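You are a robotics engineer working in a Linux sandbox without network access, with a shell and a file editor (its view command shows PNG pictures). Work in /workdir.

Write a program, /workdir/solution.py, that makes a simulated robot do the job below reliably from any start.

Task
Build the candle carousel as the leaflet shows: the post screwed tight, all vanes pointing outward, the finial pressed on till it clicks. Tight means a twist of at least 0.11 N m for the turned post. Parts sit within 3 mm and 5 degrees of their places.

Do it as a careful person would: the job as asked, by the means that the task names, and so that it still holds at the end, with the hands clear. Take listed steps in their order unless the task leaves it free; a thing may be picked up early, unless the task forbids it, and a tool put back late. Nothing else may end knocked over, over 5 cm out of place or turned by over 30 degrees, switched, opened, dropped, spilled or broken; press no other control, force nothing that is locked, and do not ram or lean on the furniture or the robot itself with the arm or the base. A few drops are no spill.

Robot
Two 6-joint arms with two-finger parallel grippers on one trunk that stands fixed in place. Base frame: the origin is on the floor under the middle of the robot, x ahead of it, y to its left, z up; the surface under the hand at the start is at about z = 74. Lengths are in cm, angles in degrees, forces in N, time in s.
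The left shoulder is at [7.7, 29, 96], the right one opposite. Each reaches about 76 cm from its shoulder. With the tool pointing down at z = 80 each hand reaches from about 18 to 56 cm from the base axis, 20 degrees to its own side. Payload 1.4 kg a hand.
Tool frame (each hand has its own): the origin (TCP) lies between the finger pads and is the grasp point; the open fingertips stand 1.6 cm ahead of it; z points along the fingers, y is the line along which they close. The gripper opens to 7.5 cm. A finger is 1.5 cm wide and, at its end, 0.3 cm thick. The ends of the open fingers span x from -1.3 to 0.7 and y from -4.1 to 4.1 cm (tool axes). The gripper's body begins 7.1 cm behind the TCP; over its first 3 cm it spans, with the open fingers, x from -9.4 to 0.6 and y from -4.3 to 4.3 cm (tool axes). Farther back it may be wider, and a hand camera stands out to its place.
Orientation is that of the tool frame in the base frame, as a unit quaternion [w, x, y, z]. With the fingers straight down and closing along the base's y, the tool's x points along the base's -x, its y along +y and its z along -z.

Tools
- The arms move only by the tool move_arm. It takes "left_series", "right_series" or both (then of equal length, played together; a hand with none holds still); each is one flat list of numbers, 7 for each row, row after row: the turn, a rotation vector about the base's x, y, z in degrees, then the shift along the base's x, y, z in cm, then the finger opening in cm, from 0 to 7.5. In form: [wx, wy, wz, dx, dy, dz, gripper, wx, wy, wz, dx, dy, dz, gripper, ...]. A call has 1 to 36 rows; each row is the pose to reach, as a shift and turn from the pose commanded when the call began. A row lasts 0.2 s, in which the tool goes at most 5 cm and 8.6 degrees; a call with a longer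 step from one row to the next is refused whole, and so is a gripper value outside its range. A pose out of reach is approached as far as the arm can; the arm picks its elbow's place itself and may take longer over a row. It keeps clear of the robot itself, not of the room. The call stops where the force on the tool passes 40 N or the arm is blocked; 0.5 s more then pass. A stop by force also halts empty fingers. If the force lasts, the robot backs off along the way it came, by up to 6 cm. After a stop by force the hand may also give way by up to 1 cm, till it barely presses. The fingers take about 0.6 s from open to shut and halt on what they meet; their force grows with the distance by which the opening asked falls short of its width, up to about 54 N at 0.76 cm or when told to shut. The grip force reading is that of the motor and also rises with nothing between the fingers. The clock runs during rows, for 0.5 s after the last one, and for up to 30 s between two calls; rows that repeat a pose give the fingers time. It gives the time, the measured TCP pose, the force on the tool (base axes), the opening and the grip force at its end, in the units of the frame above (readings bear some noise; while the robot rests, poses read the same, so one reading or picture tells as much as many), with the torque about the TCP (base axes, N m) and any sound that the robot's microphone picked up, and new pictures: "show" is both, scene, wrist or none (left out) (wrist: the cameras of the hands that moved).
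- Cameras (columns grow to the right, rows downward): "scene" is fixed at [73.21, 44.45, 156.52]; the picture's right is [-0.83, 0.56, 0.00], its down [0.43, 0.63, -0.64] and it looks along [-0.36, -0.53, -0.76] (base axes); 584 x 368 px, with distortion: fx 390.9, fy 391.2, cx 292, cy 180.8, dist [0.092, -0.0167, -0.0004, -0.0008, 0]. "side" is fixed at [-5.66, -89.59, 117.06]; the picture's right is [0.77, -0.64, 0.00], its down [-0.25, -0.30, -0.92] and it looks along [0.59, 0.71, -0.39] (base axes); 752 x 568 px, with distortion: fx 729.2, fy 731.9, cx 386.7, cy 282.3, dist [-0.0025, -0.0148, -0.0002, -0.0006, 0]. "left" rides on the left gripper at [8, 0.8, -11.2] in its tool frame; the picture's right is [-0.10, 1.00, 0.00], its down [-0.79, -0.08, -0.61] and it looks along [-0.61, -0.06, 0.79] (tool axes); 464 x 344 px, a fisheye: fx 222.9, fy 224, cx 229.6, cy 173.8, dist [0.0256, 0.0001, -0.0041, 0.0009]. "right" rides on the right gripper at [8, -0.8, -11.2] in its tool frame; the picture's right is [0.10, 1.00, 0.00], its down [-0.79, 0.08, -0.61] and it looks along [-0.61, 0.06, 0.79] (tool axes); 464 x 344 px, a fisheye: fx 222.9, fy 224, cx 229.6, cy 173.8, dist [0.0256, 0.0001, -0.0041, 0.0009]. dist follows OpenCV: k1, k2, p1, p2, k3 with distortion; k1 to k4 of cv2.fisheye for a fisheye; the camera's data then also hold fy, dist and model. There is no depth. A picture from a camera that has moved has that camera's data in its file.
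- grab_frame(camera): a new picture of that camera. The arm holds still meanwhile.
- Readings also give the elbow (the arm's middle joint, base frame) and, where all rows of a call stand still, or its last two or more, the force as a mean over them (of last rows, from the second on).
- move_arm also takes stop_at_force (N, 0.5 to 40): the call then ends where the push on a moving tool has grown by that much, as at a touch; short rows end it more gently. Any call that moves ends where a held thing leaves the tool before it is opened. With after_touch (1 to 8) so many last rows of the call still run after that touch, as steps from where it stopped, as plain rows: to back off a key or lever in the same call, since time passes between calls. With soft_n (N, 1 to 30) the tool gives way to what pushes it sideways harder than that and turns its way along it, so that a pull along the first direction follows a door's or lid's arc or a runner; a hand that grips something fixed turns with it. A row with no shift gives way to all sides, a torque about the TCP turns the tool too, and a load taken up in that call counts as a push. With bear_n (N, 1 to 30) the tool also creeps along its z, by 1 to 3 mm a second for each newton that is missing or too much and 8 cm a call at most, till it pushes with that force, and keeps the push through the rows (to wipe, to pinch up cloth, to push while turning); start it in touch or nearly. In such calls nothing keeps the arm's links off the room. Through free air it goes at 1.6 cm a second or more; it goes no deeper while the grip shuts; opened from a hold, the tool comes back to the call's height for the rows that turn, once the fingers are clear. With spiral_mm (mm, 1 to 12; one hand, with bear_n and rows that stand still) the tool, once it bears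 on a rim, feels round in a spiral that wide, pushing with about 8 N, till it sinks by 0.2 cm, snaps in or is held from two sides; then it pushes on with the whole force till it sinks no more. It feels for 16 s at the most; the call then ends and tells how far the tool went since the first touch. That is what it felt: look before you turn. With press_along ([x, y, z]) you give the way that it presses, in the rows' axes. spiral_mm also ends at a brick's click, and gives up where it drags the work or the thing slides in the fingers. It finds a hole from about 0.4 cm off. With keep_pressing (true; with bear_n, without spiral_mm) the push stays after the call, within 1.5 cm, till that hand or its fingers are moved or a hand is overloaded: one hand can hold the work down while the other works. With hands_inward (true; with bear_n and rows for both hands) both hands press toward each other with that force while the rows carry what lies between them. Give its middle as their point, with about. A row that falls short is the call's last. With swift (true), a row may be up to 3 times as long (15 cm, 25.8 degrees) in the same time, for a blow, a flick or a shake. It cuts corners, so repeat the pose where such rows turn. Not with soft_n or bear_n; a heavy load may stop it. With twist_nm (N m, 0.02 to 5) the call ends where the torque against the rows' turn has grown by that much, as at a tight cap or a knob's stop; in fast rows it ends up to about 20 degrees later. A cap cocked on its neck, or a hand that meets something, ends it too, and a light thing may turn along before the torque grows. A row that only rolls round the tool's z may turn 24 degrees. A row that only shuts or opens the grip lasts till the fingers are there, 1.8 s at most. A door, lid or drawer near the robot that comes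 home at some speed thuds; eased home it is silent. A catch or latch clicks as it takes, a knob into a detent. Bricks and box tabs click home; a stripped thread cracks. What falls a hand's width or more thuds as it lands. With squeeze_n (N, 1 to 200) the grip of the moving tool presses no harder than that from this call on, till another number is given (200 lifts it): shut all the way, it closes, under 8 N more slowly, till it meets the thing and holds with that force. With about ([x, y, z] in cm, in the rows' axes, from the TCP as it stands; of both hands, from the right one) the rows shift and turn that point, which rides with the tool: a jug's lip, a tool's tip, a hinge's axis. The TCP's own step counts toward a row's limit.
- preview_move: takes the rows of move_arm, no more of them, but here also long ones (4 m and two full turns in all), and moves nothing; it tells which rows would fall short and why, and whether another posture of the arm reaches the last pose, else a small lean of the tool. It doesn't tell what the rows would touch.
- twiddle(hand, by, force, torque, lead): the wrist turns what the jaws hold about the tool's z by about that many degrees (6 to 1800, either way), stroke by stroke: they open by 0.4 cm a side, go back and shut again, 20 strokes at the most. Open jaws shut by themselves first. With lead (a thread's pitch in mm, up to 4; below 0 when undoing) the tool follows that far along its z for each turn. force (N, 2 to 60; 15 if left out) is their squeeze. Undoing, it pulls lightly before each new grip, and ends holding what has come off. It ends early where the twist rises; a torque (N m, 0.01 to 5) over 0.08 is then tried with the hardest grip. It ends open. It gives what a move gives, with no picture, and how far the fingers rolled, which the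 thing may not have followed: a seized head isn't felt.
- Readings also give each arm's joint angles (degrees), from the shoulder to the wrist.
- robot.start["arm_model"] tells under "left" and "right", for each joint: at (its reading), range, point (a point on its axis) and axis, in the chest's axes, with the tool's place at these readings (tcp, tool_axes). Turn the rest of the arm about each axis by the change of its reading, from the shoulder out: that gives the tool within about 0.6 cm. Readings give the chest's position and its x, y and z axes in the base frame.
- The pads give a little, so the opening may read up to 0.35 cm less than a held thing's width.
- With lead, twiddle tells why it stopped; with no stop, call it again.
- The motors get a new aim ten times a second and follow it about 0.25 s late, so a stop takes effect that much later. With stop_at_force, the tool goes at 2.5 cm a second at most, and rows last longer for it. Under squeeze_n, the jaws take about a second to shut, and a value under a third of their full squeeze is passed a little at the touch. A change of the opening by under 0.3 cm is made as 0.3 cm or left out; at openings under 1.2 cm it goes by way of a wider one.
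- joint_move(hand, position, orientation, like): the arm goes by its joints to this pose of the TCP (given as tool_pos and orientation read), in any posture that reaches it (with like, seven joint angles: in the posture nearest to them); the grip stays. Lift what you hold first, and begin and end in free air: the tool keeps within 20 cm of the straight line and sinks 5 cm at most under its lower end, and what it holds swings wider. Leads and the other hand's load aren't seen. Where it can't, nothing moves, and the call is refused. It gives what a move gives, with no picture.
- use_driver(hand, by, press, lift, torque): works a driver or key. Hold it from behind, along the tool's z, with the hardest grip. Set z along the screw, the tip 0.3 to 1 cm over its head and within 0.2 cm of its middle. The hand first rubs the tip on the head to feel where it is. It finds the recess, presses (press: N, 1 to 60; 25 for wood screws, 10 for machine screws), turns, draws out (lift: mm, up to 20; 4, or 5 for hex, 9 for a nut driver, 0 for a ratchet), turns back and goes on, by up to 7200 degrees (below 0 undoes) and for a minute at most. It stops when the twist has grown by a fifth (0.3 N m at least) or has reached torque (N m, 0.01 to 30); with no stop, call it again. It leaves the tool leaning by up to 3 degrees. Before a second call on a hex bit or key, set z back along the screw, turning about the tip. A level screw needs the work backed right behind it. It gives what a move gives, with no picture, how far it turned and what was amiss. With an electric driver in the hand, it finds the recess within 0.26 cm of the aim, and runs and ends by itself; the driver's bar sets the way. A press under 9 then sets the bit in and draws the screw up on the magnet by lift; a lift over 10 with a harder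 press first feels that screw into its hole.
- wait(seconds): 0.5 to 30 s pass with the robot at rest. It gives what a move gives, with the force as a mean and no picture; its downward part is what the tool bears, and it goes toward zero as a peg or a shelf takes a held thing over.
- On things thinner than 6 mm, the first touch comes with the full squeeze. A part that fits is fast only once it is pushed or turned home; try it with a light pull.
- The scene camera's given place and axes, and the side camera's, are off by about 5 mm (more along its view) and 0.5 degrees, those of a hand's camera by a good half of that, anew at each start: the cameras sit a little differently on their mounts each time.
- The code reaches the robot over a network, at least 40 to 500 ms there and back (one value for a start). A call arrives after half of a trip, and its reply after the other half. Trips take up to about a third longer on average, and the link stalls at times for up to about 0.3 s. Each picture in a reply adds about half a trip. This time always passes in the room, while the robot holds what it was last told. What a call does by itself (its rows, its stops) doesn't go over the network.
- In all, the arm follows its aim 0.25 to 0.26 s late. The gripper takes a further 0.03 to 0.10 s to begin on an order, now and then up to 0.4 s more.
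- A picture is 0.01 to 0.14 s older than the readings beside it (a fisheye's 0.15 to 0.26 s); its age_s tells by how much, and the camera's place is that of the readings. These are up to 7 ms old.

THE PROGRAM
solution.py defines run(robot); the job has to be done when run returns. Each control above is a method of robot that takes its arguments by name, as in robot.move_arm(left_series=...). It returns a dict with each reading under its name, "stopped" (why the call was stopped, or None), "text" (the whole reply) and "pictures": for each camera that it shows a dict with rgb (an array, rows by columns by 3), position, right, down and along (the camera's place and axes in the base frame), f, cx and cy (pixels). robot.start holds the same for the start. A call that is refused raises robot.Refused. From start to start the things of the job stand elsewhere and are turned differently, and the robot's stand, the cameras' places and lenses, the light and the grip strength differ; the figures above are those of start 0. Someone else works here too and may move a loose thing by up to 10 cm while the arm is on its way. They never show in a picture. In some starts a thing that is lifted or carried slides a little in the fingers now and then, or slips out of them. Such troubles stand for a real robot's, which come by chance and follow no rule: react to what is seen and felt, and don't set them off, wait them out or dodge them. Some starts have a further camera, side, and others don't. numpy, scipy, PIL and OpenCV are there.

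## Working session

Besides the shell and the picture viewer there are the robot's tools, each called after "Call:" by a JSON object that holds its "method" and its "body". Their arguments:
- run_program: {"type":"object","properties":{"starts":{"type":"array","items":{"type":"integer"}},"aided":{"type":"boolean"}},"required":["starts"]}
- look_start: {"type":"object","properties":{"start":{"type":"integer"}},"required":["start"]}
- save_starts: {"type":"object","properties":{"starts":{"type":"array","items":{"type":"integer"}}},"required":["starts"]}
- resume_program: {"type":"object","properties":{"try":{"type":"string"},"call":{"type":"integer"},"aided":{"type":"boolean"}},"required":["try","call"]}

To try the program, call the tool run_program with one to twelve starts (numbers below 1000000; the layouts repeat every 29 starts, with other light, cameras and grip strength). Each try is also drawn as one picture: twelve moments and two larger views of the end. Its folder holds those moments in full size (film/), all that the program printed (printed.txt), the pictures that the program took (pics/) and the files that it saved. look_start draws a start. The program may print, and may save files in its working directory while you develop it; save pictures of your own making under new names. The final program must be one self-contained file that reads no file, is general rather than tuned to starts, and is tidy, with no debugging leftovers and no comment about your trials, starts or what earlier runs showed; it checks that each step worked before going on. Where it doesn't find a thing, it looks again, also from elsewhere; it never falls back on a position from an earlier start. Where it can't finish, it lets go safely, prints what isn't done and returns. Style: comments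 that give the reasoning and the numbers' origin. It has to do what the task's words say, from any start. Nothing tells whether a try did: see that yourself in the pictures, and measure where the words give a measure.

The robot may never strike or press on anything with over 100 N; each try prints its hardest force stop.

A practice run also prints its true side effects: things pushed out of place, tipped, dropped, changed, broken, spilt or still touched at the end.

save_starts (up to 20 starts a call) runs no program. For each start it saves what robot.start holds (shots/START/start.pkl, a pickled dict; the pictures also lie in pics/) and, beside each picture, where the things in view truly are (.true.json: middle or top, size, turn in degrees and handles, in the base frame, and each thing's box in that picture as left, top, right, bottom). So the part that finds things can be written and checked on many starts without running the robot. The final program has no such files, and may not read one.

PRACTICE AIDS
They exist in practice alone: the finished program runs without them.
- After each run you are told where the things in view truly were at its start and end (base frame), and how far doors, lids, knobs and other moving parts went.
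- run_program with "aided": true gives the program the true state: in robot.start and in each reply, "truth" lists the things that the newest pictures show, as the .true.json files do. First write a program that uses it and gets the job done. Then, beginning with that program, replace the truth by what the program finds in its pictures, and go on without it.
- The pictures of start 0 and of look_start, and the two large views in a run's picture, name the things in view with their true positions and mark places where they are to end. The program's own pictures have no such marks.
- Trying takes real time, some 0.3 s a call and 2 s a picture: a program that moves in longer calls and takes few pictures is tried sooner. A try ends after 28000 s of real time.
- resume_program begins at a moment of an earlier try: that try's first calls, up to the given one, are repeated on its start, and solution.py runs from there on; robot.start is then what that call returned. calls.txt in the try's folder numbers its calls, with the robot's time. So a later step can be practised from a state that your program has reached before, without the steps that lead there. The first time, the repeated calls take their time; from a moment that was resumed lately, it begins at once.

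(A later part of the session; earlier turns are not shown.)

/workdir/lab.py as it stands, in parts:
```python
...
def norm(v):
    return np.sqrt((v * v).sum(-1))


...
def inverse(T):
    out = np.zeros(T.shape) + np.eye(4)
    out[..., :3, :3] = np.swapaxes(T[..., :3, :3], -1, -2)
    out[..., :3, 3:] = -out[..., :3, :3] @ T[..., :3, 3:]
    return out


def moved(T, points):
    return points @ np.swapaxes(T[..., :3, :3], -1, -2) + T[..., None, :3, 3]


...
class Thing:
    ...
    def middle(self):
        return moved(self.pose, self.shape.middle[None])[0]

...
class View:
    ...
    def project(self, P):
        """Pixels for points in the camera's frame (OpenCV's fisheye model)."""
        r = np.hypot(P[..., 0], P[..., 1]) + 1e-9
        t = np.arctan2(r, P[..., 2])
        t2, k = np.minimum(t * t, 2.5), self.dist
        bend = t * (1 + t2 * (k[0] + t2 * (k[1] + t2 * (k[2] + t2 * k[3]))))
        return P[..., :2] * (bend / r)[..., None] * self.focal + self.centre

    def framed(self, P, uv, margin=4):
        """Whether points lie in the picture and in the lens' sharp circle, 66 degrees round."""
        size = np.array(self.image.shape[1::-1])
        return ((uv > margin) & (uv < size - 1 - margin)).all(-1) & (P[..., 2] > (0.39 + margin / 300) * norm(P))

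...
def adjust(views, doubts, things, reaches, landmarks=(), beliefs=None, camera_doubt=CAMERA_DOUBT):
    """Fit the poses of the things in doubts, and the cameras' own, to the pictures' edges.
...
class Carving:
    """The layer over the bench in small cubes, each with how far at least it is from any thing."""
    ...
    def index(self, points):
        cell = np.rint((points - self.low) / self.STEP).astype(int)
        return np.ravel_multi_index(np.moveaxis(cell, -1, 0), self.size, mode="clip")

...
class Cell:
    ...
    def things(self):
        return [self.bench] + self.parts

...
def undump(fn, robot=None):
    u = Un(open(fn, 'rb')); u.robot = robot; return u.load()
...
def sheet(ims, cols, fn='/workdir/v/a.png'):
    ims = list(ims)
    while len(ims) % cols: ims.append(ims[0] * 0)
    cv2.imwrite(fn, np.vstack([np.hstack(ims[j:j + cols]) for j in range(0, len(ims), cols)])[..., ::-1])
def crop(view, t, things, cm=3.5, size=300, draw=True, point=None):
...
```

```bash
cd /workdir; export OMP_NUM_THREADS=1; cat > t120.py <<'E'
from lab import *
c=undump(sys.argv[1]); p=np.array(eval(sys.argv[2])); 
print([ (t['name'] if 'name' in t else t) for t in (c.truth or [])][:0]); 
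for t in c.truth or []:
    s=str(t)
    if 'socket' in s: print(s[:230])
ims=[]
for v in c.views:
    P=moved(inverse(v.pose),p[None]); uv=v.project(P)
    if v.framed(P,uv)[0]: ims.append(crop(v,c.bench,c.things(),6,300,'all',p))
sheet(ims[:12],4)
E
python3 t120.py runs/047_start165/k348.pkl "(45.5,-50.4,75.6)"; cat src/50_vision.py | sed -n 1,288p
```

```text
[]
{'name': 'brass candle socket', 'centre': [66.3, 27.7, 75.6], 'size': [3.8, 3.8, 3.3], 'yaw': 168.0, 'tilt': 0, 'foot_top_z': [74.0, 77.3]}
{'name': 'brass candle socket', 'centre': [69.4, 7.0, 75.6], 'size': [3.8, 3.8, 3.3], 'yaw': -34.0, 'tilt': 0, 'foot_top_z': [74.0, 77.3]}
{'name': 'brass candle socket', 'centre': [46.2, -49.6, 75.6], 'size': [3.8, 3.8, 3.3], 'yaw': 9.0, 'tilt': 52, 'foot_top_z': [72.6, 78.7]}
{'name': 'brass candle socket', 'centre': [37.4, -0.3, 76.3], 'size': [3.8, 3.8, 3.3], 'yaw': 62.0, 'tilt': 0, 'foot_top_z': [74.7, 78.0]}


# ---------------------------------------------------------------------------------------------
# Seeing: the shapes' edges are laid over the hand cameras' pictures and shifted till they fit.
# ---------------------------------------------------------------------------------------------

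# How far a camera may be from where the calibrated arm puts it, in degrees and cm.
CAMERA_DOUBT = np.array([0.15, 0.15, 0.15, 0.08, 0.08, 0.08])
BLACK = 12      # of 255; under it the grain hides a colour


class View:
    """One picture of a hand camera, with the state of the robot when it was taken."""

    def __init__(self, picture, arm, other_arm):
        self.image = cv2.GaussianBlur(np.ascontiguousarray(picture["rgb"][..., :3]), (0, 0), 0.6)
        self.focal = np.array([picture["f"], picture.get("fy", picture["f"])])
        self.centre, self.dist = np.array([picture["cx"], picture["cy"]]), np.array(picture["dist"], float)
        self.arm, self.read, self.play, self.gap = arm, arm.read.copy(), arm.play.copy(), arm.gap
        self.fix, self.slip = arm.fix, np.zeros(6)
        self.place()
        robot = Solids.join([arm.solids(camera=False, margin=0), other_arm.solids(margin=0), TRUNK])
        self.robot = robot.at(inverse(arm.pose @ arm.camera))

    def place(self):
        self.model = self.fix @ self.arm.camera_for(self.read, self.play, self.arm.errors)
        self.pose = self.model @ motion(self.slip)

    def project(self, P):
        """Pixels for points in the camera's frame (OpenCV's fisheye model)."""
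        r = np.hypot(P[..., 0], P[..., 1]) + 1e-9
        t = np.arctan2(r, P[..., 2])
        t2, k = np.minimum(t * t, 2.5), self.dist
        bend = t * (1 + t2 * (k[0] + t2 * (k[1] + t2 * (k[2] + t2 * k[3]))))
        return P[..., :2] * (bend / r)[..., None] * self.focal + self.centre

    def framed(self, P, uv, margin=4):
        """Whether points lie in the picture and in the lens' sharp circle, 66 degrees round."""
        size = np.array(self.image.shape[1::-1])
        return ((uv > margin) & (uv < size - 1 - margin)).all(-1) & (P[..., 2] > (0.39 + margin / 300) * norm(P))

    def sample(self, uv):
        """Colours at pixels (rows, columns, 2)."""
        uv = uv.astype(np.float32)
        return cv2.remap(self.image, uv[..., 0], uv[..., 1], cv2.INTER_LINEAR,
                         borderMode=cv2.BORDER_REPLICATE).astype(np.float32)

    def colours(self, points):
        """The colours at points of the room, and whether each is in the picture, clear of the robot."""
        P = moved(inverse(self.pose), points)
        uv = self.project(P)
        seen = self.framed(P, uv)
        seen[seen] = ~self.robot.hide(P[seen], np.zeros(3))
        pixel = np.where(seen[:, None], uv + 0.5, 0).astype(int)
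        return self.image[pixel[:, 1], pixel[:, 0]].astype(np.float32), seen

    def open_mat(self):
        """For each pixel, how many pixels off the nearest one is that doesn't show the mat."""
        rgb = self.image.astype(np.float32)
        mat = cv2.morphologyEx(is_mat(rgb).astype(np.uint8), cv2.MORPH_CLOSE, np.ones((2, 2), np.uint8))
        # A blade seen edge-on blends with the mat, but shows as a thin line that is warmer.
        mat[cv2.morphologyEx(cv2.GaussianBlur(warmth(rgb), (0, 0), 0.7), cv2.MORPH_TOPHAT, np.ones((5, 5))) > 0.04] = 0
        across, down = np.radians(grid(np.arange(-70, 71, 1.5), np.arange(-54, 55, 1.5)))
        off = np.hypot(across, down)
        rays = 150 * np.c_[np.sinc(off / np.pi) * across, np.sinc(off / np.pi) * down, np.cos(off)]
        for u, v in self.project(rays[self.robot.hide(rays, np.zeros(3))]):    # black plastic can look blue
            cv2.circle(mat, (int(u), int(v)), 9, 0, -1)
        return cv2.distanceTransform(mat, cv2.DIST_L2, 3)

    def outline(self, thing, scene):
        """The thing's visible edges: their points (camera frame), pixels, outward normals, and
        which of them lie on its outline."""
        shape, A = thing.shape, inverse(self.pose) @ thing.pose
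        sight = unit(inverse(A)[:3, 3] - shape.points)
        a, b = (sight * shape.face).sum(1), (sight * shape.other_face).sum(1)
        outer = (a * b < 0) & (shape.sharp != RIM)
        k = np.flatnonzero(outer | ((shape.sharp == CREASE) & (a > 0.1) & (b > 0.1))
                           | ((shape.sharp == RIM) & (a > 0.3)))
        P = moved(A, shape.points[k] + 0.04 * sight[k])
        uv = self.project(P)
        keep = self.framed(P, uv)
        keep[keep] = ~self.robot.hide(P[keep], np.zeros(3))
        keep[keep] = ~scene.hide(moved(self.pose, P[keep]), self.pose[:3, 3])
        k, P, uv = k[keep], P[keep], uv[keep]
        along = unit(self.project(P + 0.02 * shape.along[k] @ A[:3, :3].T) - uv)
        normal = np.c_[along[:, 1], -along[:, 0]]
        outward = self.project(P + 0.02 * unit(shape.face[k] + shape.other_face[k]) @ A[:3, :3].T) - uv
        return P, uv, normal * np.where((normal * outward).sum(1) < 0, -1, 1)[:, None], outer[k]

    def edges(self, uv, normal, outer, reach, red=False):
        """How far along each normal the picture's edge lies, and how clear it is (0 to 1).

        Beyond 3 pixels the nearest edge is often a wrong one, so the outline is first shifted as a
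        whole to where it meets most."""
        steps = np.arange(-reach - 2, reach + 3)
        line = uv[:, None] + normal[:, None] * steps[:, None]
        aside = 0.8 * np.c_[normal[:, 1], -normal[:, 0]][:, None]
        a, b = self.sample(line + aside), self.sample(line - aside)
        colour = (a + b) / 2
        step = norm(colour[:, 2:] - colour[:, :-2])
        clear = np.maximum(step - norm(a - b)[:, 1:-1] - 3, 0)[:, 1:-1]
        clear = clear / (clear + 10) * ~(outer[:, None] & is_mat(colour[:, :-4]) & is_mat(colour[:, 1:-3]))
        if red:     # nothing else is red, so a taper's outline can be told from all edges near it
            inside, outside = redness(colour[:, :-4]), redness(colour[:, 4:])
            clear = np.maximum(clear, 0.5 * (colour[:, 4:].max(2) > BLACK))
            clear *= np.clip((inside - np.maximum(outside, 0.2) - 0.04) / 0.08, 0, 1) * outer[:, None]
            step = np.maximum(redness(colour[:, :-2]) - redness(colour[:, 2:]), 0) * step
        steps, rows, expected = steps[2:-2], np.arange(len(uv)), np.zeros(len(uv))
        if reach > 3:
            moves = np.stack(grid(steps, steps), -1)
            moves = moves[norm(moves) <= reach]
            met = clear[rows, np.rint(moves @ normal.T).astype(int) + reach].mean(1)
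            expected = normal @ moves[np.argmax(met * (1 - 0.25 * (norm(moves) / reach) ** 2))]
        peak = (step[:, 1:-1] >= step[:, :-2]) & (step[:, 1:-1] >= step[:, 2:])
        score = clear * peak * np.exp(-0.5 * ((steps - expected[:, None]) / min(2.0, reach / 2)) ** 2)
        k = score.argmax(1)
        before, at, after = step[rows, k], step[rows, k + 1], step[rows, k + 2]
        offset = steps[k] + np.clip(0.5 * (before - after) / np.minimum(before - 2 * at + after, -1e-6), -0.5, 0.5)
        agrees = 1 / (1 + ((offset - expected) / min(2.0, reach / 2.5)) ** 2) ** 2
        return offset, (clear * peak)[rows, k], agrees

    def slopes(self, P, normal):
        """Pixels along the normals for each cm that the points move (camera frame)."""
        uv = self.project(P)
        return np.stack([((self.project(P + 1e-3 * e) - uv) * normal).sum(1) * 1e3 for e in np.eye(3)], 1)


def warmth(rgb):
    return (rgb[..., 0] - rgb[..., 2]) / (rgb[..., 0] + rgb[..., 2] + 15)


def is_mat(rgb):
    """The bench's mat is blue and all the parts are warm; this holds in shade and under a colour cast."""
    return warmth(rgb) < -0.06


def redness(rgb):
    """About 0.5 on a taper, and 0.2 at most on wood and brass."""
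    return (rgb[..., 0] - rgb[..., 1]) / (rgb[..., 0] + rgb[..., 1] + 6)


def twist_slopes(F, points, slopes):
    """How the edges move for a small motion() in the frame F."""
    local = slopes @ F[:3, :3]
    return np.c_[np.radians(np.cross(moved(inverse(F), points), local)), local]


def support(views, thing, scene):
    """The share of a thing's visible edges that the pictures bear out, and how many there are."""
    found, total, red = 0, 0, thing.kind == "taper"
    for view in views:
        _, uv, normal, outer = view.outline(thing, scene)
        if len(uv):
            offset, clear, _ = view.edges(uv, normal, outer, 2, red)
            weight = np.where(outer, 1.0, 0.4)      # a crease shows only in a favourable light
            if red:     # in the hand's shade a taper is black, which tells nothing
                weight *= view.sample((uv - 2 * normal)[None])[0].max(1) > BLACK
            # An edge of colour is less sharply placed than one of light.
            found += (weight * np.minimum(clear * 2.5, 1) * np.exp(-0.5 * (offset / (1.4 if red else 0.9)) ** 2)).sum()
            total += weight.sum()
    return found / max(total, 1e-9), total


def adjust(views, doubts, things, reaches, landmarks=(), beliefs=None, camera_doubt=CAMERA_DOUBT):
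    """Fit the poses of the things in doubts, and the cameras' own, to the pictures' edges.

    doubts gives each such thing's six spreads; landmarks count as known; things may hide others.
    With beliefs, {arm: (mean, information)}, the arms' errors are fitted too; with no camera_doubt
    the cameras stay as they are. Each of the reaches is one round's search range in pixels."""
    free, arms = list(doubts), list(beliefs or ())
    first = 6 * (len(views) + len(free))
    holder = {view.arm.held: k for k, view in enumerate(views) if view.arm.held is not None}
    # A held thing moves in the tool's frame, a fitted one in its host's, any other in the room's.
    kept_as = {t: "in_hand" if t in holder else "seat" if t.host else "pose" for t in free}
    start = {t: getattr(t, kept_as[t]) if t.anchor is None else t.anchor for t in free}
    pivot = {t: np.eye(4) if t in holder else shift(*moved(start[t], t.shape.middle[None])[0]) for t in free}
    state = np.reshape([numbers(inverse(pivot[t]) @ getattr(t, kept_as[t]) @ inverse(start[t]) @ pivot[t])
                        for t in free], (-1, 6))

    def place():
        for view in views:
            view.place()
        for t, x in zip(free, state):
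            setattr(t, kept_as[t], pivot[t] @ motion(x) @ inverse(pivot[t]) @ start[t])
        for t, k in holder.items():
            t.pose = views[k].pose @ inverse(views[k].arm.camera) @ t.in_hand
        carry_along(things)

    place()
    for reach in reaches:
        H = np.zeros((first + 30 * len(arms),) * 2)
        g = np.zeros(len(H))
        scene = Solids.join(t.solids() for t in things)
        for k, view in enumerate(views):
            own = 6 * k + np.arange(6)
            if view.arm in arms:
                nudged = view.fix @ view.arm.camera_for(view.read, view.play, view.arm.errors + 1e-3 * np.eye(30))
                chain = numbers(inverse(view.model) @ nudged).T * 1e3
            outlines = {t: view.outline(t, scene) for t in free + list(landmarks)
                        if t.shape.size > 6 or angle(t.middle - view.pose[:3, 3], view.pose[:3, 2]) < 75}
            for t, (P, uv, normal, outer) in outlines.items():
                if len(P) < 6:
                    continue
                offset, clear, agrees = view.edges(uv, normal, outer, reach, t.kind == "taper")
                # Half a pixel of noise; neighbours along an edge err alike, so many count as few.
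                weight = clear * agrees * min(1, (80 if t.shape.size > 8 else 40) / len(P)) / 0.5 ** 2
                for rival in (r for r in outlines if (r in holder) != (t in holder) and len(outlines[r][0])):
                    # Where a held part's edge runs close by another, the two are easily mixed up.
                    close = (cdist(uv, outlines[rival][1]) < 4.5) & (np.abs(normal @ outlines[rival][2].T) > 0.8)
                    weight[close.any(1)] *= 0.05
                points, slopes = moved(view.pose, P), view.slopes(P, normal) @ view.pose[:3, :3].T
                blocks = [(own, -twist_slopes(view.pose, points, slopes))]
                if view.arm in arms:
                    blocks.append((first + 30 * arms.index(view.arm) + np.arange(30), blocks[0][1] @ chain))
                if t in holder:
                    blocks.append((6 * holder[t] + np.arange(6), twist_slopes(views[holder[t]].pose, points, slopes)))
                for mover in (m for m in t.line() if m in doubts):
                    F = mover.pose @ inverse(getattr(mover, kept_as[mover])) @ pivot[mover]
                    at = 6 * (len(views) + free.index(mover))
                    blocks.append((at + np.arange(6), twist_slopes(F, points, slopes)))
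                index, J = np.concatenate([b[0] for b in blocks]), np.hstack([b[1] for b in blocks])
                # Blur and light swell or shrink an outline by some 0.4 pixels, which says nothing of
                # the distance; so that share of the misfit is taken out.
                swell = weight * outer / np.sqrt(weight @ outer + 0.4 ** -2)
                np.add.at(H, np.ix_(index, index), J.T @ (J * weight[:, None]) - np.outer(swell @ J, swell @ J))
                np.add.at(g, index, J.T @ (weight * offset - swell * (swell @ offset)))
        now = np.concatenate([view.slip for view in views] + list(state))
        if camera_doubt is None:
            now[:6 * len(views)] = 0
        spreads = [np.full(6, 1e-5) if camera_doubt is None else camera_doubt] * len(views)
        firm = np.concatenate(spreads + [doubts[t] for t in free]) ** -2.0
        firm /= 1 + (now ** 2 * firm) / 16      # a belief that proves far off is given up by degrees
        H[np.arange(first), np.arange(first)] += firm
        g[:first] -= firm * now
        for k, arm in enumerate(arms):
            part = slice(first + 30 * k, first + 30 * k + 30)
            H[part, part] += beliefs[arm][1]
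            g[part] -= beliefs[arm][1] @ (arm.errors - beliefs[arm][0])
        step = np.linalg.solve(H, g)
        for k, view in enumerate(views):
            view.slip = view.slip + step[6 * k:6 * k + 6]
        state += step[6 * len(views):first].reshape(len(free), 6)
        for k, arm in enumerate(arms):
            arm.errors = arm.errors + step[first + 30 * k:first + 30 * k + 30]
        place()


def seat_from_fingers(views):
    """How the camera sits on its hand, from the outline of the dark fingers in its pictures.

    Returns a belief about the arm's errors, as a mean and an information matrix."""
    outer = [(0.63, 0.17, 1.51), (0.63, 0.67, -1.27), (0.63, 2.13, -4.8)]
    inner = [(-0.69, 0, 1.51), (-1.84, 0, 0.23), (-4.03, 0, -3.2)]
    lines = [(*pair, 10, (0, 1, 0)) for pair in zip(outer, outer[1:])]
    lines += [((0.56, 0.05, 1.51), (0.56, 0.2, 1.51), 3, UP)]
    lines += [(*pair, 9, (-1, 0, 0)) for pair in zip(inner, inner[1:])]
    model = np.array([(np.add(a, part * np.subtract(b, a)), unit(np.subtract(b, a)), out)
                      for a, b, count, out in lines for part in (np.arange(count) + 0.5) / count])
    seat, prior = np.zeros(6), np.diag(ERROR_SPREAD[SEAT] ** -2.0)
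    for reach in (18, 18, 18, 18, 8, 8, 8, 4, 4, 4):
        H, g = prior.copy(), -prior @ seat
        for view in views:
            edge = model + np.array([[0, view.gap / 2, 0], [0, 0, 0], [0, 0, 0]])
            edge = np.vstack([edge, edge * [1, -1, 1]])
            A = inverse(view.arm.mount @ motion(seat))
            P = moved(A, edge[:, 0])
            uv = view.project(P)
            along, out = (view.project(P + 0.02 * edge[:, k] @ A[:3, :3].T) - uv for k in (1, 2))
            normal = unit(np.c_[along[:, 1], -along[:, 0]])
            normal *= np.sign((normal * out).sum(1))[:, None]
            steps, rows = np.arange(-reach, reach + 1), np.arange(len(P))
            colour = view.sample(uv[:, None] + normal[:, None] * np.arange(-reach - 4, reach + 5)[:, None])
            light, tinted = colour.max(2), np.ptp(colour, axis=2) > 14
            rise = light[:, 2:] - light[:, :-2]
            fits = (rise[:, 3:-3] >= np.maximum(rise[:, 2:-4], rise[:, 4:-2])) & ~tinted[:, :-8] & tinted[:, 8:]
            score = (fits & (light[:, :-8] < 100)) * np.clip(rise[:, 3:-3], 0, 40) * np.exp(-(steps / reach) ** 2 * 1.5)
            k = score.argmax(1)
            before, at, after = rise[rows, k + 2], rise[rows, k + 3], rise[rows, k + 4]
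            offset = steps[k] + np.clip(0.5 * (before - after) / np.minimum(before - 2 * at + after, -1e-6), -0.5, 0.5)
            weight = (score.max(1) > 0) * np.clip((at - 8) / 15, 0, 1) / (1 + (offset * 3 / reach) ** 2) ** 2
            weight /= 0.3 ** 2 * len(views)
            J = -twist_slopes(np.eye(4), P, view.slopes(P, normal))
            H += J.T @ (J * weight[:, None])
            g += J.T @ (weight * offset)
        seat += np.linalg.solve(H, g)
    mean, information = USUAL_ERRORS.copy(), np.diag(ERROR_SPREAD ** -2.0)
    mean[SEAT], information[SEAT, SEAT] = seat, H
    return mean, information
```

View /workdir/v/a.png

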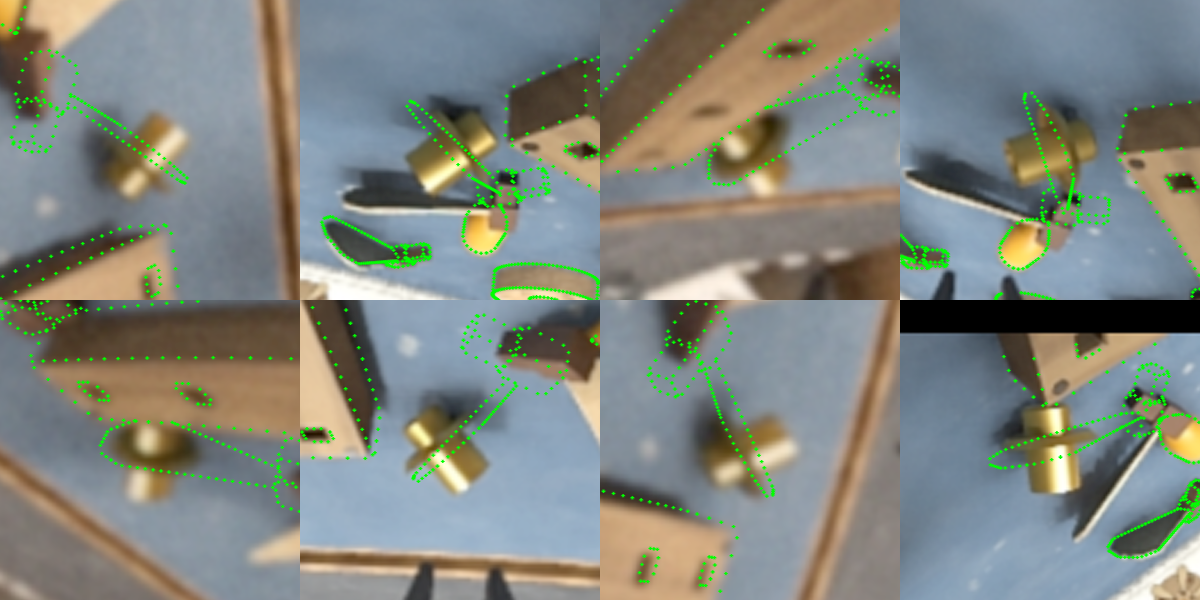

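```bash
cd /workdir; export OMP_NUM_THREADS=1; ls runs/047_start1*/k*.pkl | wc -l; cat > t121.py <<'E'
from lab import *
import glob,re
fs=sorted(glob.glob('runs/047_start1*/k*.pkl'))[int(sys.argv[1])::2]
for f in fs:
    c=undump(f)
    if not c.views: continue
    for v in c.views: adjust([v],{},c.things(),[5,3,2],c.things())
    cv=Carving(c.views,c.bench,*c.box)
    for t in c.parts:
        if t.host or t.in_hand is not None: continue
        marks=moved(t.pose,t.shape.marks); inside=((marks>cv.low)&(marks<cv.low+cv.STEP*cv.size)).all(1)
        if not inside.any(): continue
        s=np.mean(cv.far[cv.index(marks[inside])]<0.6); s2=np.mean(inside&(cv.far[cv.index(marks)]>.6))
        tr=[x for x in c.truth or [] if t.kind in x['name'] and 'rack' not in x['name'] and 'centre' in x]
        d=min([norm(np.array(x['centre'])[:2]-t.middle[:2]) for x in tr],default=-1)
        print(f[14:],t.kind,np.round(t.middle),'%.2f %.2f in %.2f d %.1f'%(s,s2,inside.mean(),d),flush=True)
E
(timeout 560 python3 t121.py 0 > /tmp/a.txt & timeout 560 python3 t121.py 1 > /tmp/b.txt; wait); cat /tmp/a.txt /tmp/b.txt | wc -l; cat /tmp/a.txt /tmp/b.txt | awk '$(NF-4)>0.03 || ($NF>1.5 && $NF<12)' | sort | head -90
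```

```text
192
877
162/k1720.pkl vane [ 54. -35.  75.] 0.88 0.12 in 1.00 d 1.2
164/k1089.pkl vane [ 40. -42.  75.] 1.00 0.00 in 0.90 d 1.8
164/k1119.pkl vane [ 57. -42.  75.] 1.00 0.00 in 0.65 d 1.9
164/k112.pkl hub [ 53. -35.  76.] 1.00 0.00 in 1.00 d 1.9
164/k112.pkl vane [ 29. -26.  75.] 1.00 0.00 in 1.00 d 1.6
164/k112.pkl vane [ 36. -54.  75.] 1.00 0.00 in 0.88 d 2.1
164/k112.pkl vane [ 55. -22.  75.] 1.00 0.00 in 1.00 d 1.7
164/k1403.pkl vane [ 29. -27.  75.] 1.00 0.00 in 0.53 d 1.6
164/k142.pkl hub [ 53. -35.  76.] 1.00 0.00 in 1.00 d 1.9
164/k142.pkl vane [ 36. -54.  75.] 1.00 0.00 in 1.00 d 2.1
164/k142.pkl vane [ 40. -42.  75.] 1.00 0.00 in 1.00 d 1.8
164/k1436.pkl vane [ 51. -37.  75.] 1.00 0.00 in 1.00 d 1.9
164/k1537.pkl vane [ 29. -27.  75.] 1.00 0.00 in 1.00 d 1.6
164/k1537.pkl vane [ 51. -16.  75.] 1.00 0.00 in 0.57 d 1.6
164/k1567.pkl vane [ 29. -27.  75.] 1.00 0.00 in 0.23 d 1.6
164/k1567.pkl vane [ 48. -37.  75.] 1.00 0.00 in 1.00 d 1.8
164/k1698.pkl vane [ 52. -42.  75.] 1.00 0.00 in 1.00 d 1.7
164/k1806.pkl vane [ 54. -26.  75.] 1.00 0.00 in 1.00 d 1.7
164/k1906.pkl vane [ 60. -21.  75.] 1.00 0.00 in 1.00 d 1.7
164/k560.pkl hub [ 53. -35.  76.] 1.00 0.00 in 1.00 d 1.9
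164/k560.pkl vane [ 29. -26.  75.] 1.00 0.00 in 1.00 d 1.6
164/k560.pkl vane [ 36. -54.  75.] 1.00 0.00 in 1.00 d 2.1
164/k560.pkl vane [ 40. -42.  75.] 1.00 0.00 in 1.00 d 1.8
164/k560.pkl vane [ 55. -22.  75.] 1.00 0.00 in 1.00 d 1.7
164/k560.pkl vane [ 57. -42.  75.] 1.00 0.00 in 1.00 d 1.9
164/k79.pkl finial [ 39. -25.  75.] 0.95 0.05 in 1.00 d -1.0
164/k79.pkl hub [ 53. -35.  76.] 1.00 0.00 in 1.00 d 1.9
164/k79.pkl vane [ 28. -15.  75.] 1.00 0.00 in 0.88 d 1.6
164/k79.pkl vane [ 29. -26.  75.] 1.00 0.00 in 1.00 d 1.6
164/k79.pkl vane [ 36. -54.  75.] 1.00 0.00 in 0.38 d 2.1
164/k79.pkl vane [ 55. -22.  75.] 1.00 0.00 in 1.00 d 1.7
164/k953.pkl vane [ 40. -42.  75.] 1.00 0.00 in 0.90 d 1.8
164/k953.pkl vane [ 44. -27.  75.] 0.93 0.07 in 1.00 d 1.0
165/k301.pkl vane [ 46. -48.  75.] 0.75 0.25 in 1.00 d 6.2
165/k329.pkl vane [ 46. -48.  75.] 0.88 0.12 in 1.00 d 6.2
165/k348.pkl vane [ 46. -48.  75.] 0.85 0.15 in 1.00 d 6.2
165/k364.pkl vane [ 46. -48.  75.] 0.75 0.25 in 1.00 d 6.2
165/k381.pkl vane [ 46. -48.  75.] 1.00 0.00 in 0.40 d 6.2
165/k410.pkl vane [ 46. -48.  75.] 0.95 0.05 in 1.00 d 6.2
165/k438.pkl vane [ 46. -48.  75.] 0.85 0.15 in 1.00 d 6.2
165/k860.pkl vane [ 46. -48.  75.] 0.38 0.62 in 1.00 d 6.2
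166/k2594.pkl finial [ 62. -43.  75.] 0.85 0.15 in 1.00 d -1.0
166/k297.pkl base [37. -5. 76.] 0.82 0.17 in 1.00 d 1.2
166/k2988.pkl finial [ 62. -43.  75.] 0.93 0.07 in 1.00 d -1.0
166/k2988.pkl vane [ 52. -38.  76.] 0.68 0.33 in 1.00 d 0.7
166/k2988.pkl vane [ 56. -40.  75.] 0.93 0.07 in 1.00 d 1.1
166/k3102.pkl finial [ 62. -43.  75.] 0.90 0.10 in 1.00 d -1.0
166/k3102.pkl vane [ 53. -38.  75.] 0.62 0.38 in 1.00 d 0.3
166/k325.pkl base [37. -5. 76.] 0.80 0.20 in 1.00 d 1.2
166/k325.pkl vane [ 35. -63.  75.] 0.93 0.07 in 1.00 d 0.5
166/k341.pkl base [37. -5. 76.] 0.80 0.20 in 1.00 d 1.2
167/k1513.pkl vane [ 46. -41.  75.] 0.00 1.00 in 1.00 d 8.5
167/k1615.pkl vane [ 46. -41.  75.] 0.38 0.62 in 1.00 d 8.3
167/k1812.pkl vane [ 46. -41.  75.] 0.00 1.00 in 1.00 d 8.3
167/k1915.pkl vane [ 46. -41.  75.] 0.00 1.00 in 1.00 d 12.7
167/k78.pkl base [ 48. -13.  76.] 1.00 0.00 in 0.10 d 8.8
168/k526.pkl vane [53. 10. 77.] 0.00 0.85 in 0.85 d 14.6
168/k563.pkl vane [53. 10. 77.] 0.00 0.93 in 0.93 d 14.6
168/k596.pkl vane [53. 10. 77.] 0.00 1.00 in 1.00 d 14.6
168/k642.pkl taper [39. 12. 77.] 0.72 0.28 in 1.00 d 0.8
168/k642.pkl vane [53. 10. 77.] 0.00 0.85 in 0.85 d 14.4
168/k720.pkl taper [39. 12. 77.] 0.62 0.38 in 1.00 d 0.6
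168/k720.pkl vane [53. 10. 77.] 0.00 1.00 in 1.00 d 14.4
168/k985.pkl vane [53. 10. 77.] 0.00 1.00 in 1.00 d 14.4
169/k1022.pkl hub [ 66. -28.  76.] 1.00 0.00 in 0.53 d 1.6
169/k1022.pkl vane [ 37. -34.  75.] 1.00 0.00 in 0.03 d 1.6
169/k1022.pkl vane [ 55. -31.  75.] 1.00 0.00 in 0.45 d 1.7
169/k1071.pkl hub [ 66. -28.  76.] 1.00 0.00 in 0.60 d 1.6
169/k1071.pkl vane [ 37. -34.  75.] 1.00 0.00 in 0.28 d 1.6
169/k1071.pkl vane [ 55. -31.  75.] 1.00 0.00 in 0.57 d 1.7
169/k1216.pkl vane [ 38. -49.  75.] 1.00 0.00 in 1.00 d 1.8
169/k1216.pkl vane [ 52. -61.  75.] 1.00 0.00 in 1.00 d 1.8
169/k1216.pkl vane [ 53. -46.  75.] 1.00 0.00 in 1.00 d 1.6
169/k1216.pkl vane [ 55. -31.  75.] 1.00 0.00 in 0.20 d 1.7
169/k1216.pkl vane [ 67. -50.  75.] 1.00 0.00 in 0.55 d 1.7
169/k1476.pkl vane [ 48. -55.  75.] 0.97 0.03 in 1.00 d 2.2
169/k1517.pkl vane [ 48. -55.  75.] 1.00 0.00 in 1.00 d 2.2
169/k416.pkl hub [ 66. -28.  76.] 1.00 0.00 in 0.60 d 1.6
169/k416.pkl vane [ 37. -34.  75.] 1.00 0.00 in 0.28 d 1.6
169/k416.pkl vane [ 55. -31.  75.] 1.00 0.00 in 0.57 d 1.7
169/k453.pkl hub [ 66. -28.  76.] 1.00 0.00 in 1.00 d 1.6
169/k453.pkl vane [ 37. -34.  75.] 1.00 0.00 in 0.50 d 1.6
169/k453.pkl vane [ 55. -31.  75.] 1.00 0.00 in 0.75 d 1.7
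169/k498.pkl hub [ 66. -28.  76.] 1.00 0.00 in 0.57 d 1.6
169/k498.pkl vane [ 37. -34.  75.] 1.00 0.00 in 0.07 d 1.6
169/k498.pkl vane [ 55. -31.  75.] 1.00 0.00 in 0.47 d 1.7
169/k808.pkl hub [ 66. -28.  76.] 1.00 0.00 in 0.47 d 1.6
169/k808.pkl vane [ 55. -31.  75.] 1.00 0.00 in 0.33 d 1.7
169/k854.pkl hub [ 66. -28.  76.] 1.00 0.00 in 0.60 d 1.6
169/k854.pkl vane [ 37. -34.  75.] 1.00 0.00 in 0.28 d 1.6
```

```bash
cd /workdir; ls runs/046_start233 | head; cat runs/046_start233/printed.txt | cut -c1-200 | tail -30; ls runs/046_start233/pics | wc -l;  ls runs/046_start233/film; cat pm.py; grep -n "FAILURE\|DROP\|found\|GONE" runs/047_start166/trace.txt | cut -c1-190 | head -70
```

```text
calls.txt
film
film.png
pics
printed.txt
solution.py
Setback: the left arm was stopped: stopped in row 4 (left hand): the held thing left the tool; the commanded pose is now the measured one
Setback: the left arm was stopped: stopped in row 6 (left hand): the held thing left the tool; the commanded pose is now the measured one
Setback: the left arm was stopped: stopped in row 9 (left hand): the held thing left the tool; the commanded pose is now the measured one
Setback: not found: socket
Setback: not found: socket
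Setback: not found: socket
Setback: not found: socket
Gave up because not found: socket. Not done: taper, taper, taper, taper, hub, vane, vane, vane, vane, vane, vane, finial, socket, the finial's click.
1116
00_0s.png
01_62s.png
02_201s.png
03_344s.png
04_543s.png
05_1019s.png
06_1265s.png
07_1752s.png
08_2175s.png
09_2684s.png
10_3694s.png
11_3926s.png
import cv2,numpy as np,glob,sys,os
run,lo,hi=sys.argv[1].split(':'); d=f'/workdir/runs/{run}/pics/'
fs=[f for f in sorted((os.path.basename(f) for f in glob.glob(d+'*.png')),key=lambda f:int(f.split('_')[0])) if int(lo)<=int(f.split('_')[0])<=int(hi)]
print(fs); ims=[]
for f in fs[:16]:
    im=cv2.resize(cv2.imread(d+f),(464,344)); cv2.putText(im,f,(2,14),0,.5,(0,255,255),1); ims.append(im)
while len(ims)%4: ims.append(ims[0]*0)
cv2.imwrite('/workdir/v/a.png',np.vstack([np.hstack(ims[i:i+4]) for i in range(0,len(ims),4)]))
1:[47 137s] found 18 [('base', ([ 49.2, -11.4,  75.5]), 0), ('hub', ([ 52.4, -30.8,  76.4]), 0), ('post', ([60.8, 15.2, 75.4]), 94)] missing [] []
52:[132 324s] FAILURE Stopped('the left arm was stopped: stopped in row 6 (left hand): the held thing left the tool; the commanded pose is now the measured one') send < send < follow < trave
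55:[164 368s] found 1 [('post', ([60.9, 15.9, 75.4]), 95)] missing [] []
86:[219 453s] FAILURE Stopped('the left arm was stopped: stopped in row 9 (left hand): the held thing left the tool; the commanded pose is now the measured one') send < send < follow < glide
90:[251 521s] found 1 [('base', ([36.8, -5.4, 75.5]), 0)] missing ['post'] [[38.0, -7.0, 80.0], [36.0, -4.0, 81.0], [34.0, -1.0, 79.0]]
91:[251 531s] found 0 [] missing ['post'] [[38.0, -7.0, 80.0], [33.0, -25.0, 75.0], [36.0, 0.0, 79.0]]
92:[251 540s] found 0 [] missing ['post'] [[36.0, -4.0, 81.0], [37.0, -6.0, 80.0], [39.0, 8.0, 78.0]]
93:[279 590s] found 0 [] missing ['post'] [[40.0, -0.0, 78.0], [40.0, -1.0, 78.0], [38.0, -1.0, 78.0]]
94:[279 599s] found 0 [] missing ['post'] [[36.0, -2.0, 79.0], [40.0, -6.0, 79.0], [40.0, -2.0, 78.0]]
95:[279 608s] found 0 [] missing ['post'] [[37.0, -4.0, 80.0], [39.0, -5.0, 78.0], [41.0, -0.0, 78.0]]
96:[297 643s] found 0 [] missing ['post'] [[47.0, -2.0, 75.0], [40.0, -6.0, 80.0], [39.0, -6.0, 80.0]]
97:[297 647s] found 0 [] missing ['post'] [[40.0, -7.0, 80.0], [39.0, -6.0, 80.0], [39.0, -6.0, 80.0]]
98:[297 650s] found 0 [] missing ['post'] [[40.0, -10.0, 80.0], [39.0, -6.0, 80.0], [39.0, -6.0, 80.0]]
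99:[325 696s] found 0 [] missing ['post'] [[40.0, -5.0, 79.0]]
100:[325 704s] found 0 [] missing ['post'] []
101:[325 721s] found 0 [] missing ['post'] [[41.0, -4.0, 79.0]]
102:[341 754s] found 0 [] missing ['post'] [[39.0, -5.0, 81.0], [44.0, -1.0, 76.0], [44.0, 3.0, 76.0]]
103:[341 758s] found 0 [] missing ['post'] [[46.0, -2.0, 75.0], [46.0, -2.0, 75.0], [39.0, -5.0, 81.0]]
104:[341 762s] found 0 [] missing ['post'] [[46.0, -1.0, 76.0]]
105:[369 814s] found 0 [] missing ['post'] [[38.0, -1.0, 80.0], [40.0, 7.0, 79.0]]
106:[369 836s] found 0 [] missing ['post'] [[39.0, -2.0, 79.0], [39.0, -2.0, 79.0], [37.0, 9.0, 79.0]]
107:[369 846s] found 0 [] missing ['post'] [[38.0, 9.0, 79.0], [39.0, -2.0, 79.0], [40.0, 6.0, 79.0]]
108:[369 846s] FAILURE Failed('not found: post') recover < recover < find_base < inspect < step < work
114:[382 883s] FAILURE Failed('the right arm has no free way') reach < screw < tighten < step < work
218:[587 1256s] FAILURE Lost('the socket is not where it was') expect < pick < fetch < fit < step < work
323:[785 1572s] FAILURE Failed('the left arm has no free way') reach < enter < fit < step < work
392:[889 1810s] FAILURE Lost('the socket is not where it was') expect < measure < line_up < enter < fit < step < work
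408:[920 1868s] DROP taper left 9 15 [14.33 12.29 15.07]
409:[921 1869s] FAILURE Stopped('dropped 921') send < follow < travel < reach < enter < fit < step < work
414:[954 1936s] found 1 [('taper', ([42.4,  6.2, 74.7]), 91)] missing [] [[33.0, -15.0, 76.0], [33.0, -15.0, 76.0]]
544:[1141 2295s] FAILURE Lost('the socket is not where it was') expect < measure < line_up < enter < fit < step < work
559:[1160 2344s] FAILURE Lost('the taper is not where it was') expect < pick < fetch < fit < step < work
560:[1177 2366s] found 1 [('taper', ([54.2, 29.2, 74.6]), 91)] missing [] []
579:[1211 2421s] FAILURE Lost('the socket is not where it was') expect < measure < enter < fit < step < work
685:[1374 2735s] FAILURE Lost('the socket is not where it was') expect < measure < line_up < enter < fit < step < work
693:[1388 2802s] FAILURE Lost('the socket is not where it was') expect < measure < enter < fit < step < work
709:[1418 2856s] DROP taper left 2 14 [24.37 26.74  9.9 ]
710:[1419 2857s] FAILURE Stopped('dropped 1419') send < follow < travel < reach < enter < fit < step < work
711:[1439 2891s] found 1 [('taper', ([50.6, 13. , 74.7]), 90)] missing [] [[30.0, -11.0, 78.0]]
739:[1494 2987s] FAILURE Lost('the socket is not where it was') expect < measure < enter < fit < step < work
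757:[1529 3070s] FAILURE Lost('the socket is not where it was') expect < measure < enter < fit < step < work
863:[1701 3475s] DROP vane right 14 21 [ 22.87 -18.87   7.74]
864:[1702 3476s] FAILURE Stopped('dropped 1702') send < follow < travel < reach < put_down < fetch < fit < step < work
872:[1734 3528s] found 1 [('vane', ([ 46.2, -28.2,  75.2]), 83)] missing [] []
898:[1776 3593s] DROP vane right 13 20 [ 11.13 -52.97   5.48]
899:[1777 3594s] FAILURE Stopped('dropped 1777') send < follow < travel < reach < put_down < fetch < fit < step < work
906:[1805 3631s] found 1 [('vane', ([ 41.1, -61.5,  75.2]), 82)] missing [] []
915:[1819 3651s] DROP vane right 14 27 [ 18.35 -26.65  10.52]
916:[1820 3652s] FAILURE Stopped('dropped 1820') send < follow < travel < reach < put_down < fetch < fit < step < work
917:[1840 3679s] found 0 [] missing ['vane'] [[49.0, -36.0, 75.0], [49.0, -36.0, 75.0], [50.0, -36.0, 75.0]]
918:[1840 3684s] found 1 [('vane', ([ 49.3, -36.2,  75.1]), 147)] missing [] []
927:[1854 3708s] DROP vane right 18 28 [ 24.64 -12.62   7.05]
928:[1855 3708s] FAILURE Stopped('dropped 1855') send < follow < travel < reach < put_down < fetch < fit < step < work
929:[1873 3738s] found 1 [('vane', ([ 46.5, -30. ,  75.6]), 50)] missing [] [[35.0, -6.0, 77.0]]
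947:[1905 3779s] DROP vane right 11 45 [ 25.65 -21.26  16.28]
948:[1906 3779s] FAILURE Stopped('dropped 1906') send < follow < travel < reach < enter < fit < step < work
949:[1926 3809s] found 1 [('vane', ([ 60.2, -36.4,  75.2]), 83)] missing [] []
984:[1982 3899s] DROP vane right 4 25 [ 22.92 -20.66  11.4 ]
985:[1983 3900s] FAILURE Stopped('dropped 1983') send < follow < travel < reach < put_down < fetch < fit < step < work
991:[2010 3949s] found 1 [('vane', ([ 52. , -27.1,  75.2]), 83)] missing [] []
1050:[2123 4141s] DROP vane right 25 31 [12.98  3.86 27.75]
1051:[2124 4144s] FAILURE Stopped('dropped 2124') send < follow < travel < reach < enter < fit < step < work
1056:[2158 4201s] found 1 [('vane', ([ 48.4, -13.4,  75.2]), 146)] missing [] [[35.0, 4.0, 75.0], [28.0, -10.0, 75.0], [28.0, -10.0, 75.0]]
1083:[2204 4268s] DROP vane right 16 24 [33.58 -2.04  6.46]
1084:[2205 4269s] FAILURE Stopped('dropped 2205') send < follow < travel < reach < put_down < fetch < fit < step < work
1085:[2225 4301s] found 1 [('vane', ([ 58.8, -10.7,  75.1]), 146)] missing [] []
1094:[2236 4317s] DROP vane right 9 22 [ 23.09 -21.74   4.99]
1095:[2237 4318s] FAILURE Stopped('dropped 2237') send < follow < travel < reach < put_down < fetch < fit < step < work
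1096:[2256 4349s] found 1 [('vane', ([ 49. , -28.9,  75.2]), 83)] missing [] []
1114:[2285 4393s] DROP vane right 10 27 [ 21.38 -35.59   5.95]
```

```bash
cd /workdir; ls runs/046_start233/pics | head -3; python3 -c "
import cv2
a=cv2.imread('runs/046_start233/film/11_3926s.png'); print(a.shape)"; cat t111.py; sed -n 56,125p runs/047_start166/trace.txt | cut -c1-250
```

```text
000_left.json
000_left.png
000_right.json
(400, 640, 3)
import cv2,numpy as np,glob,sys,os,json
run,lo,hi=sys.argv[1].split(':'); P=np.array(eval(sys.argv[2])); half=float(sys.argv[3])
d=f'/workdir/runs/{run}/pics/'
fs=[f for f in sorted((os.path.basename(f) for f in glob.glob(d+'*.png')),key=lambda f:int(f.split('_')[0])) if int(lo)<=int(f.split('_')[0])<=int(hi)]
c=[]
for f in fs:
    j=json.load(open(d+f[:-3]+'json'))
    if j.get('model')!='fisheye': continue
    v=P-j['position']; p=np.array([j['right'],j['down'],j['along']])@v; r=np.linalg.norm(v)
    th=np.arccos(p[2]/r); u=p[:2]/np.linalg.norm(p[:2])*th*j['f']+[j['cx'],j['cy']]
    if th<.8 and 20<u[1]<170: c.append((r,f,u,j))
ims=[]
for r,f,u,j in sorted(c,key=lambda t:t[0])[:18]:
    im=cv2.imread(d+f); k=100/(half/r*j['f'])
    up=np.array([j['right'][2],j['down'][2]]); a=np.degrees(np.arctan2(up[0],-up[1]))
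    M=cv2.getRotationMatrix2D(tuple(u),a,k); M[:,2]+=100-u
    im=cv2.warpAffine(im,M,(200,200),flags=cv2.INTER_CUBIC); cv2.putText(im,f'{f[:-4]} {r:.0f}',(2,14),0,.45,(255,255,0),1); ims.append(im)
while len(ims)%6: ims.append(ims[0]*0)
cv2.imwrite('/workdir/v/a.png',np.vstack([np.hstack(ims[i:i+6]) for i in range(0,len(ims),6)]))
[164 368s] STEP 164 cpu 47 fitted 0
[164 374s] pick post left 9 0 [60.9 15.9 75.5] 45
[167 381s] look post 0.75 [-0.03  0.03 -0.2 ]
[169 382s] look post 0.66 [ 0.08 -0.05  0.03]
[172 385s] closed 2.38 [-0.2   0.09 -0.16 -0.03  0.06 -0.04]
[174 391s] guessed post 0.5 30 30
[174 391s] look post 0.5 [ 0.01 -0.05  0.05]
[174 391s] put post [35.9 36.9 74. ] 0 0
[176 399s] look post 0.56 [-0.09  0.05  0.16]
[178 401s] down [-0.01  0.2  -0.09 -0.06  0.18 -0.14]
[182 405s] look post 0.63 [ 0.04 -0.06 -0.  ]
[182 405s] pick post left 0 0 [36.2 36.9 82.4] 0
[184 408s] look post 0.68 [-0.04  0.06 -0.  ]
[186 410s] look post 0.71 [ 0.01 -0.03 -0.  ]
[190 413s] closed 2.38 [-0.06 -0.2  -0.03  0.03 -0.    0.09]
[192 418s] guessed post 0.34 21 36
[192 418s] look post 0.6 [ 1.13  0.06 -2.21]
[194 430s] watch [  3.55 -15.22   4.87]
[196 431s] look post 0.75 [ 0.11 -0.01  0.17] base 0.89 [-0.03  0.08  0.  ]
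[196 431s] off [-0.26 -0.28  2.48] [-0.32 -1.28  0.11] grip [-1.11  2.63  0.12  0.37  0.    0.47]
[202 437s] look post 0.77 [0.   0.1  0.04] base 0.9 [-0.01 -0.02  0.  ]
[202 437s] off [0.06 0.01 1.48] [-0.03 -0.11  0.85] grip [ 0.04 -0.14  0.03  0.    0.    0.  ]
[207 441s] look post 0.75 [ 0.05  0.02 -0.01] base 0.89 [-0.  0.  0.]
[207 441s] off [ 0.1  -0.05  1.52] [-0.03 -0.13  1.31] grip [ 0.02 -0.17  0.03  0.    0.   -0.  ]
[212 446s] look post 0.75 [-0.07 -0.07  0.02] base 0.91 [ 0.02 -0.02  0.  ]
[212 446s] off [-0.16  0.14  1.29] [0.23 0.29 0.5 ] grip [ 0.04 -0.22  0.03  0.    0.    0.  ]
[217 450s] look post 0.76 [ 0.06  0.04 -0.01] base 0.9 [-0.01  0.    0.  ]
[217 450s] off [ 0.01 -0.02  1.47] [0.05 0.1  1.11] grip [ 0.03 -0.24  0.02  0.    0.    0.  ]
[218 452s] STOP [40.01 43.79 68.15 69.29 82.12 98.66] [39.51 42.1  67.62 70.42 81.73 99.57] stopped in row 9 (left hand): the held thing left the tool; the commanded pose is now the measured one
[219 453s] renewed [39.51 42.1  67.62 70.42 81.73 99.57] [39.47 42.11 67.59 70.45 81.73 99.54]
[219 453s] FAILURE Stopped('the left arm was stopped: stopped in row 9 (left hand): the held thing left the tool; the commanded pose is now the measured one') send < send < follow < glide < enter < fit < step < work
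[235 486s] guessed base 0.47 28 29
[235 493s] guessed base 0.43 26 26
[235 493s] inspect [('base', (0.43))]
[251 521s] found 1 [('base', ([36.8, -5.4, 75.5]), 0)] missing ['post'] [[38.0, -7.0, 80.0], [36.0, -4.0, 81.0], [34.0, -1.0, 79.0]]
[251 531s] found 0 [] missing ['post'] [[38.0, -7.0, 80.0], [33.0, -25.0, 75.0], [36.0, 0.0, 79.0]]
[251 540s] found 0 [] missing ['post'] [[36.0, -4.0, 81.0], [37.0, -6.0, 80.0], [39.0, 8.0, 78.0]]
[279 590s] found 0 [] missing ['post'] [[40.0, -0.0, 78.0], [40.0, -1.0, 78.0], [38.0, -1.0, 78.0]]
[279 599s] found 0 [] missing ['post'] [[36.0, -2.0, 79.0], [40.0, -6.0, 79.0], [40.0, -2.0, 78.0]]
[279 608s] found 0 [] missing ['post'] [[37.0, -4.0, 80.0], [39.0, -5.0, 78.0], [41.0, -0.0, 78.0]]
[297 643s] found 0 [] missing ['post'] [[47.0, -2.0, 75.0], [40.0, -6.0, 80.0], [39.0, -6.0, 80.0]]
[297 647s] found 0 [] missing ['post'] [[40.0, -7.0, 80.0], [39.0, -6.0, 80.0], [39.0, -6.0, 80.0]]
[297 650s] found 0 [] missing ['post'] [[40.0, -10.0, 80.0], [39.0, -6.0, 80.0], [39.0, -6.0, 80.0]]
[325 696s] found 0 [] missing ['post'] [[40.0, -5.0, 79.0]]
[325 704s] found 0 [] missing ['post'] []
[325 721s] found 0 [] missing ['post'] [[41.0, -4.0, 79.0]]
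[341 754s] found 0 [] missing ['post'] [[39.0, -5.0, 81.0], [44.0, -1.0, 76.0], [44.0, 3.0, 76.0]]
[341 758s] found 0 [] missing ['post'] [[46.0, -2.0, 75.0], [46.0, -2.0, 75.0], [39.0, -5.0, 81.0]]
[341 762s] found 0 [] missing ['post'] [[46.0, -1.0, 76.0]]
[369 814s] found 0 [] missing ['post'] [[38.0, -1.0, 80.0], [40.0, 7.0, 79.0]]
[369 836s] found 0 [] missing ['post'] [[39.0, -2.0, 79.0], [39.0, -2.0, 79.0], [37.0, 9.0, 79.0]]
[369 846s] found 0 [] missing ['post'] [[38.0, 9.0, 79.0], [39.0, -2.0, 79.0], [40.0, 6.0, 79.0]]
[369 846s] FAILURE Failed('not found: post') recover < recover < find_base < inspect < step < work
[381 871s] inspect [('base', (0.81)), ('base', (0.81))]
[381 871s] seated? post 0.72 [-0.12 -0.13 14.2  -0.02 -0.    0.03]
[381 871s] seated? post 0.72 [-0.1  -0.14 14.1  -0.02  0.    0.04]
[381 871s] STEP 381 cpu 186 fitted 1
[381 871s] screw right 150.0 -72.0
[382 883s] FAILURE Failed('the right arm has no free way') reach < screw < tighten < step < work
[395 905s] inspect [('base', (0.91)), ('base', (0.91)), ('post', (0.76))]
[395 905s] STEP 395 cpu 196 fitted 1
[395 905s] screw right 150.0 -72.0
[398 917s] look post 0.72 [-0.02 -0.01 -0.  ] base 0.96 [-0.01 -0.    0.  ]
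[402 922s]   turn 102.0 0.09 2.11
[403 924s]   turn 54.0 0.11 2.11
[404 925s]   turn 12.0 0.16 2.11
[405 927s]   turn -30.0 0.14 2.11
[406 929s]   turn -72.0 0.11 2.11
[411 935s] look post 0.79 [ 0.04  0.01 -0.04] base 0.96 [-0.  0. -0.]
[415 940s]   turn 102.0 0.12 2.06
```

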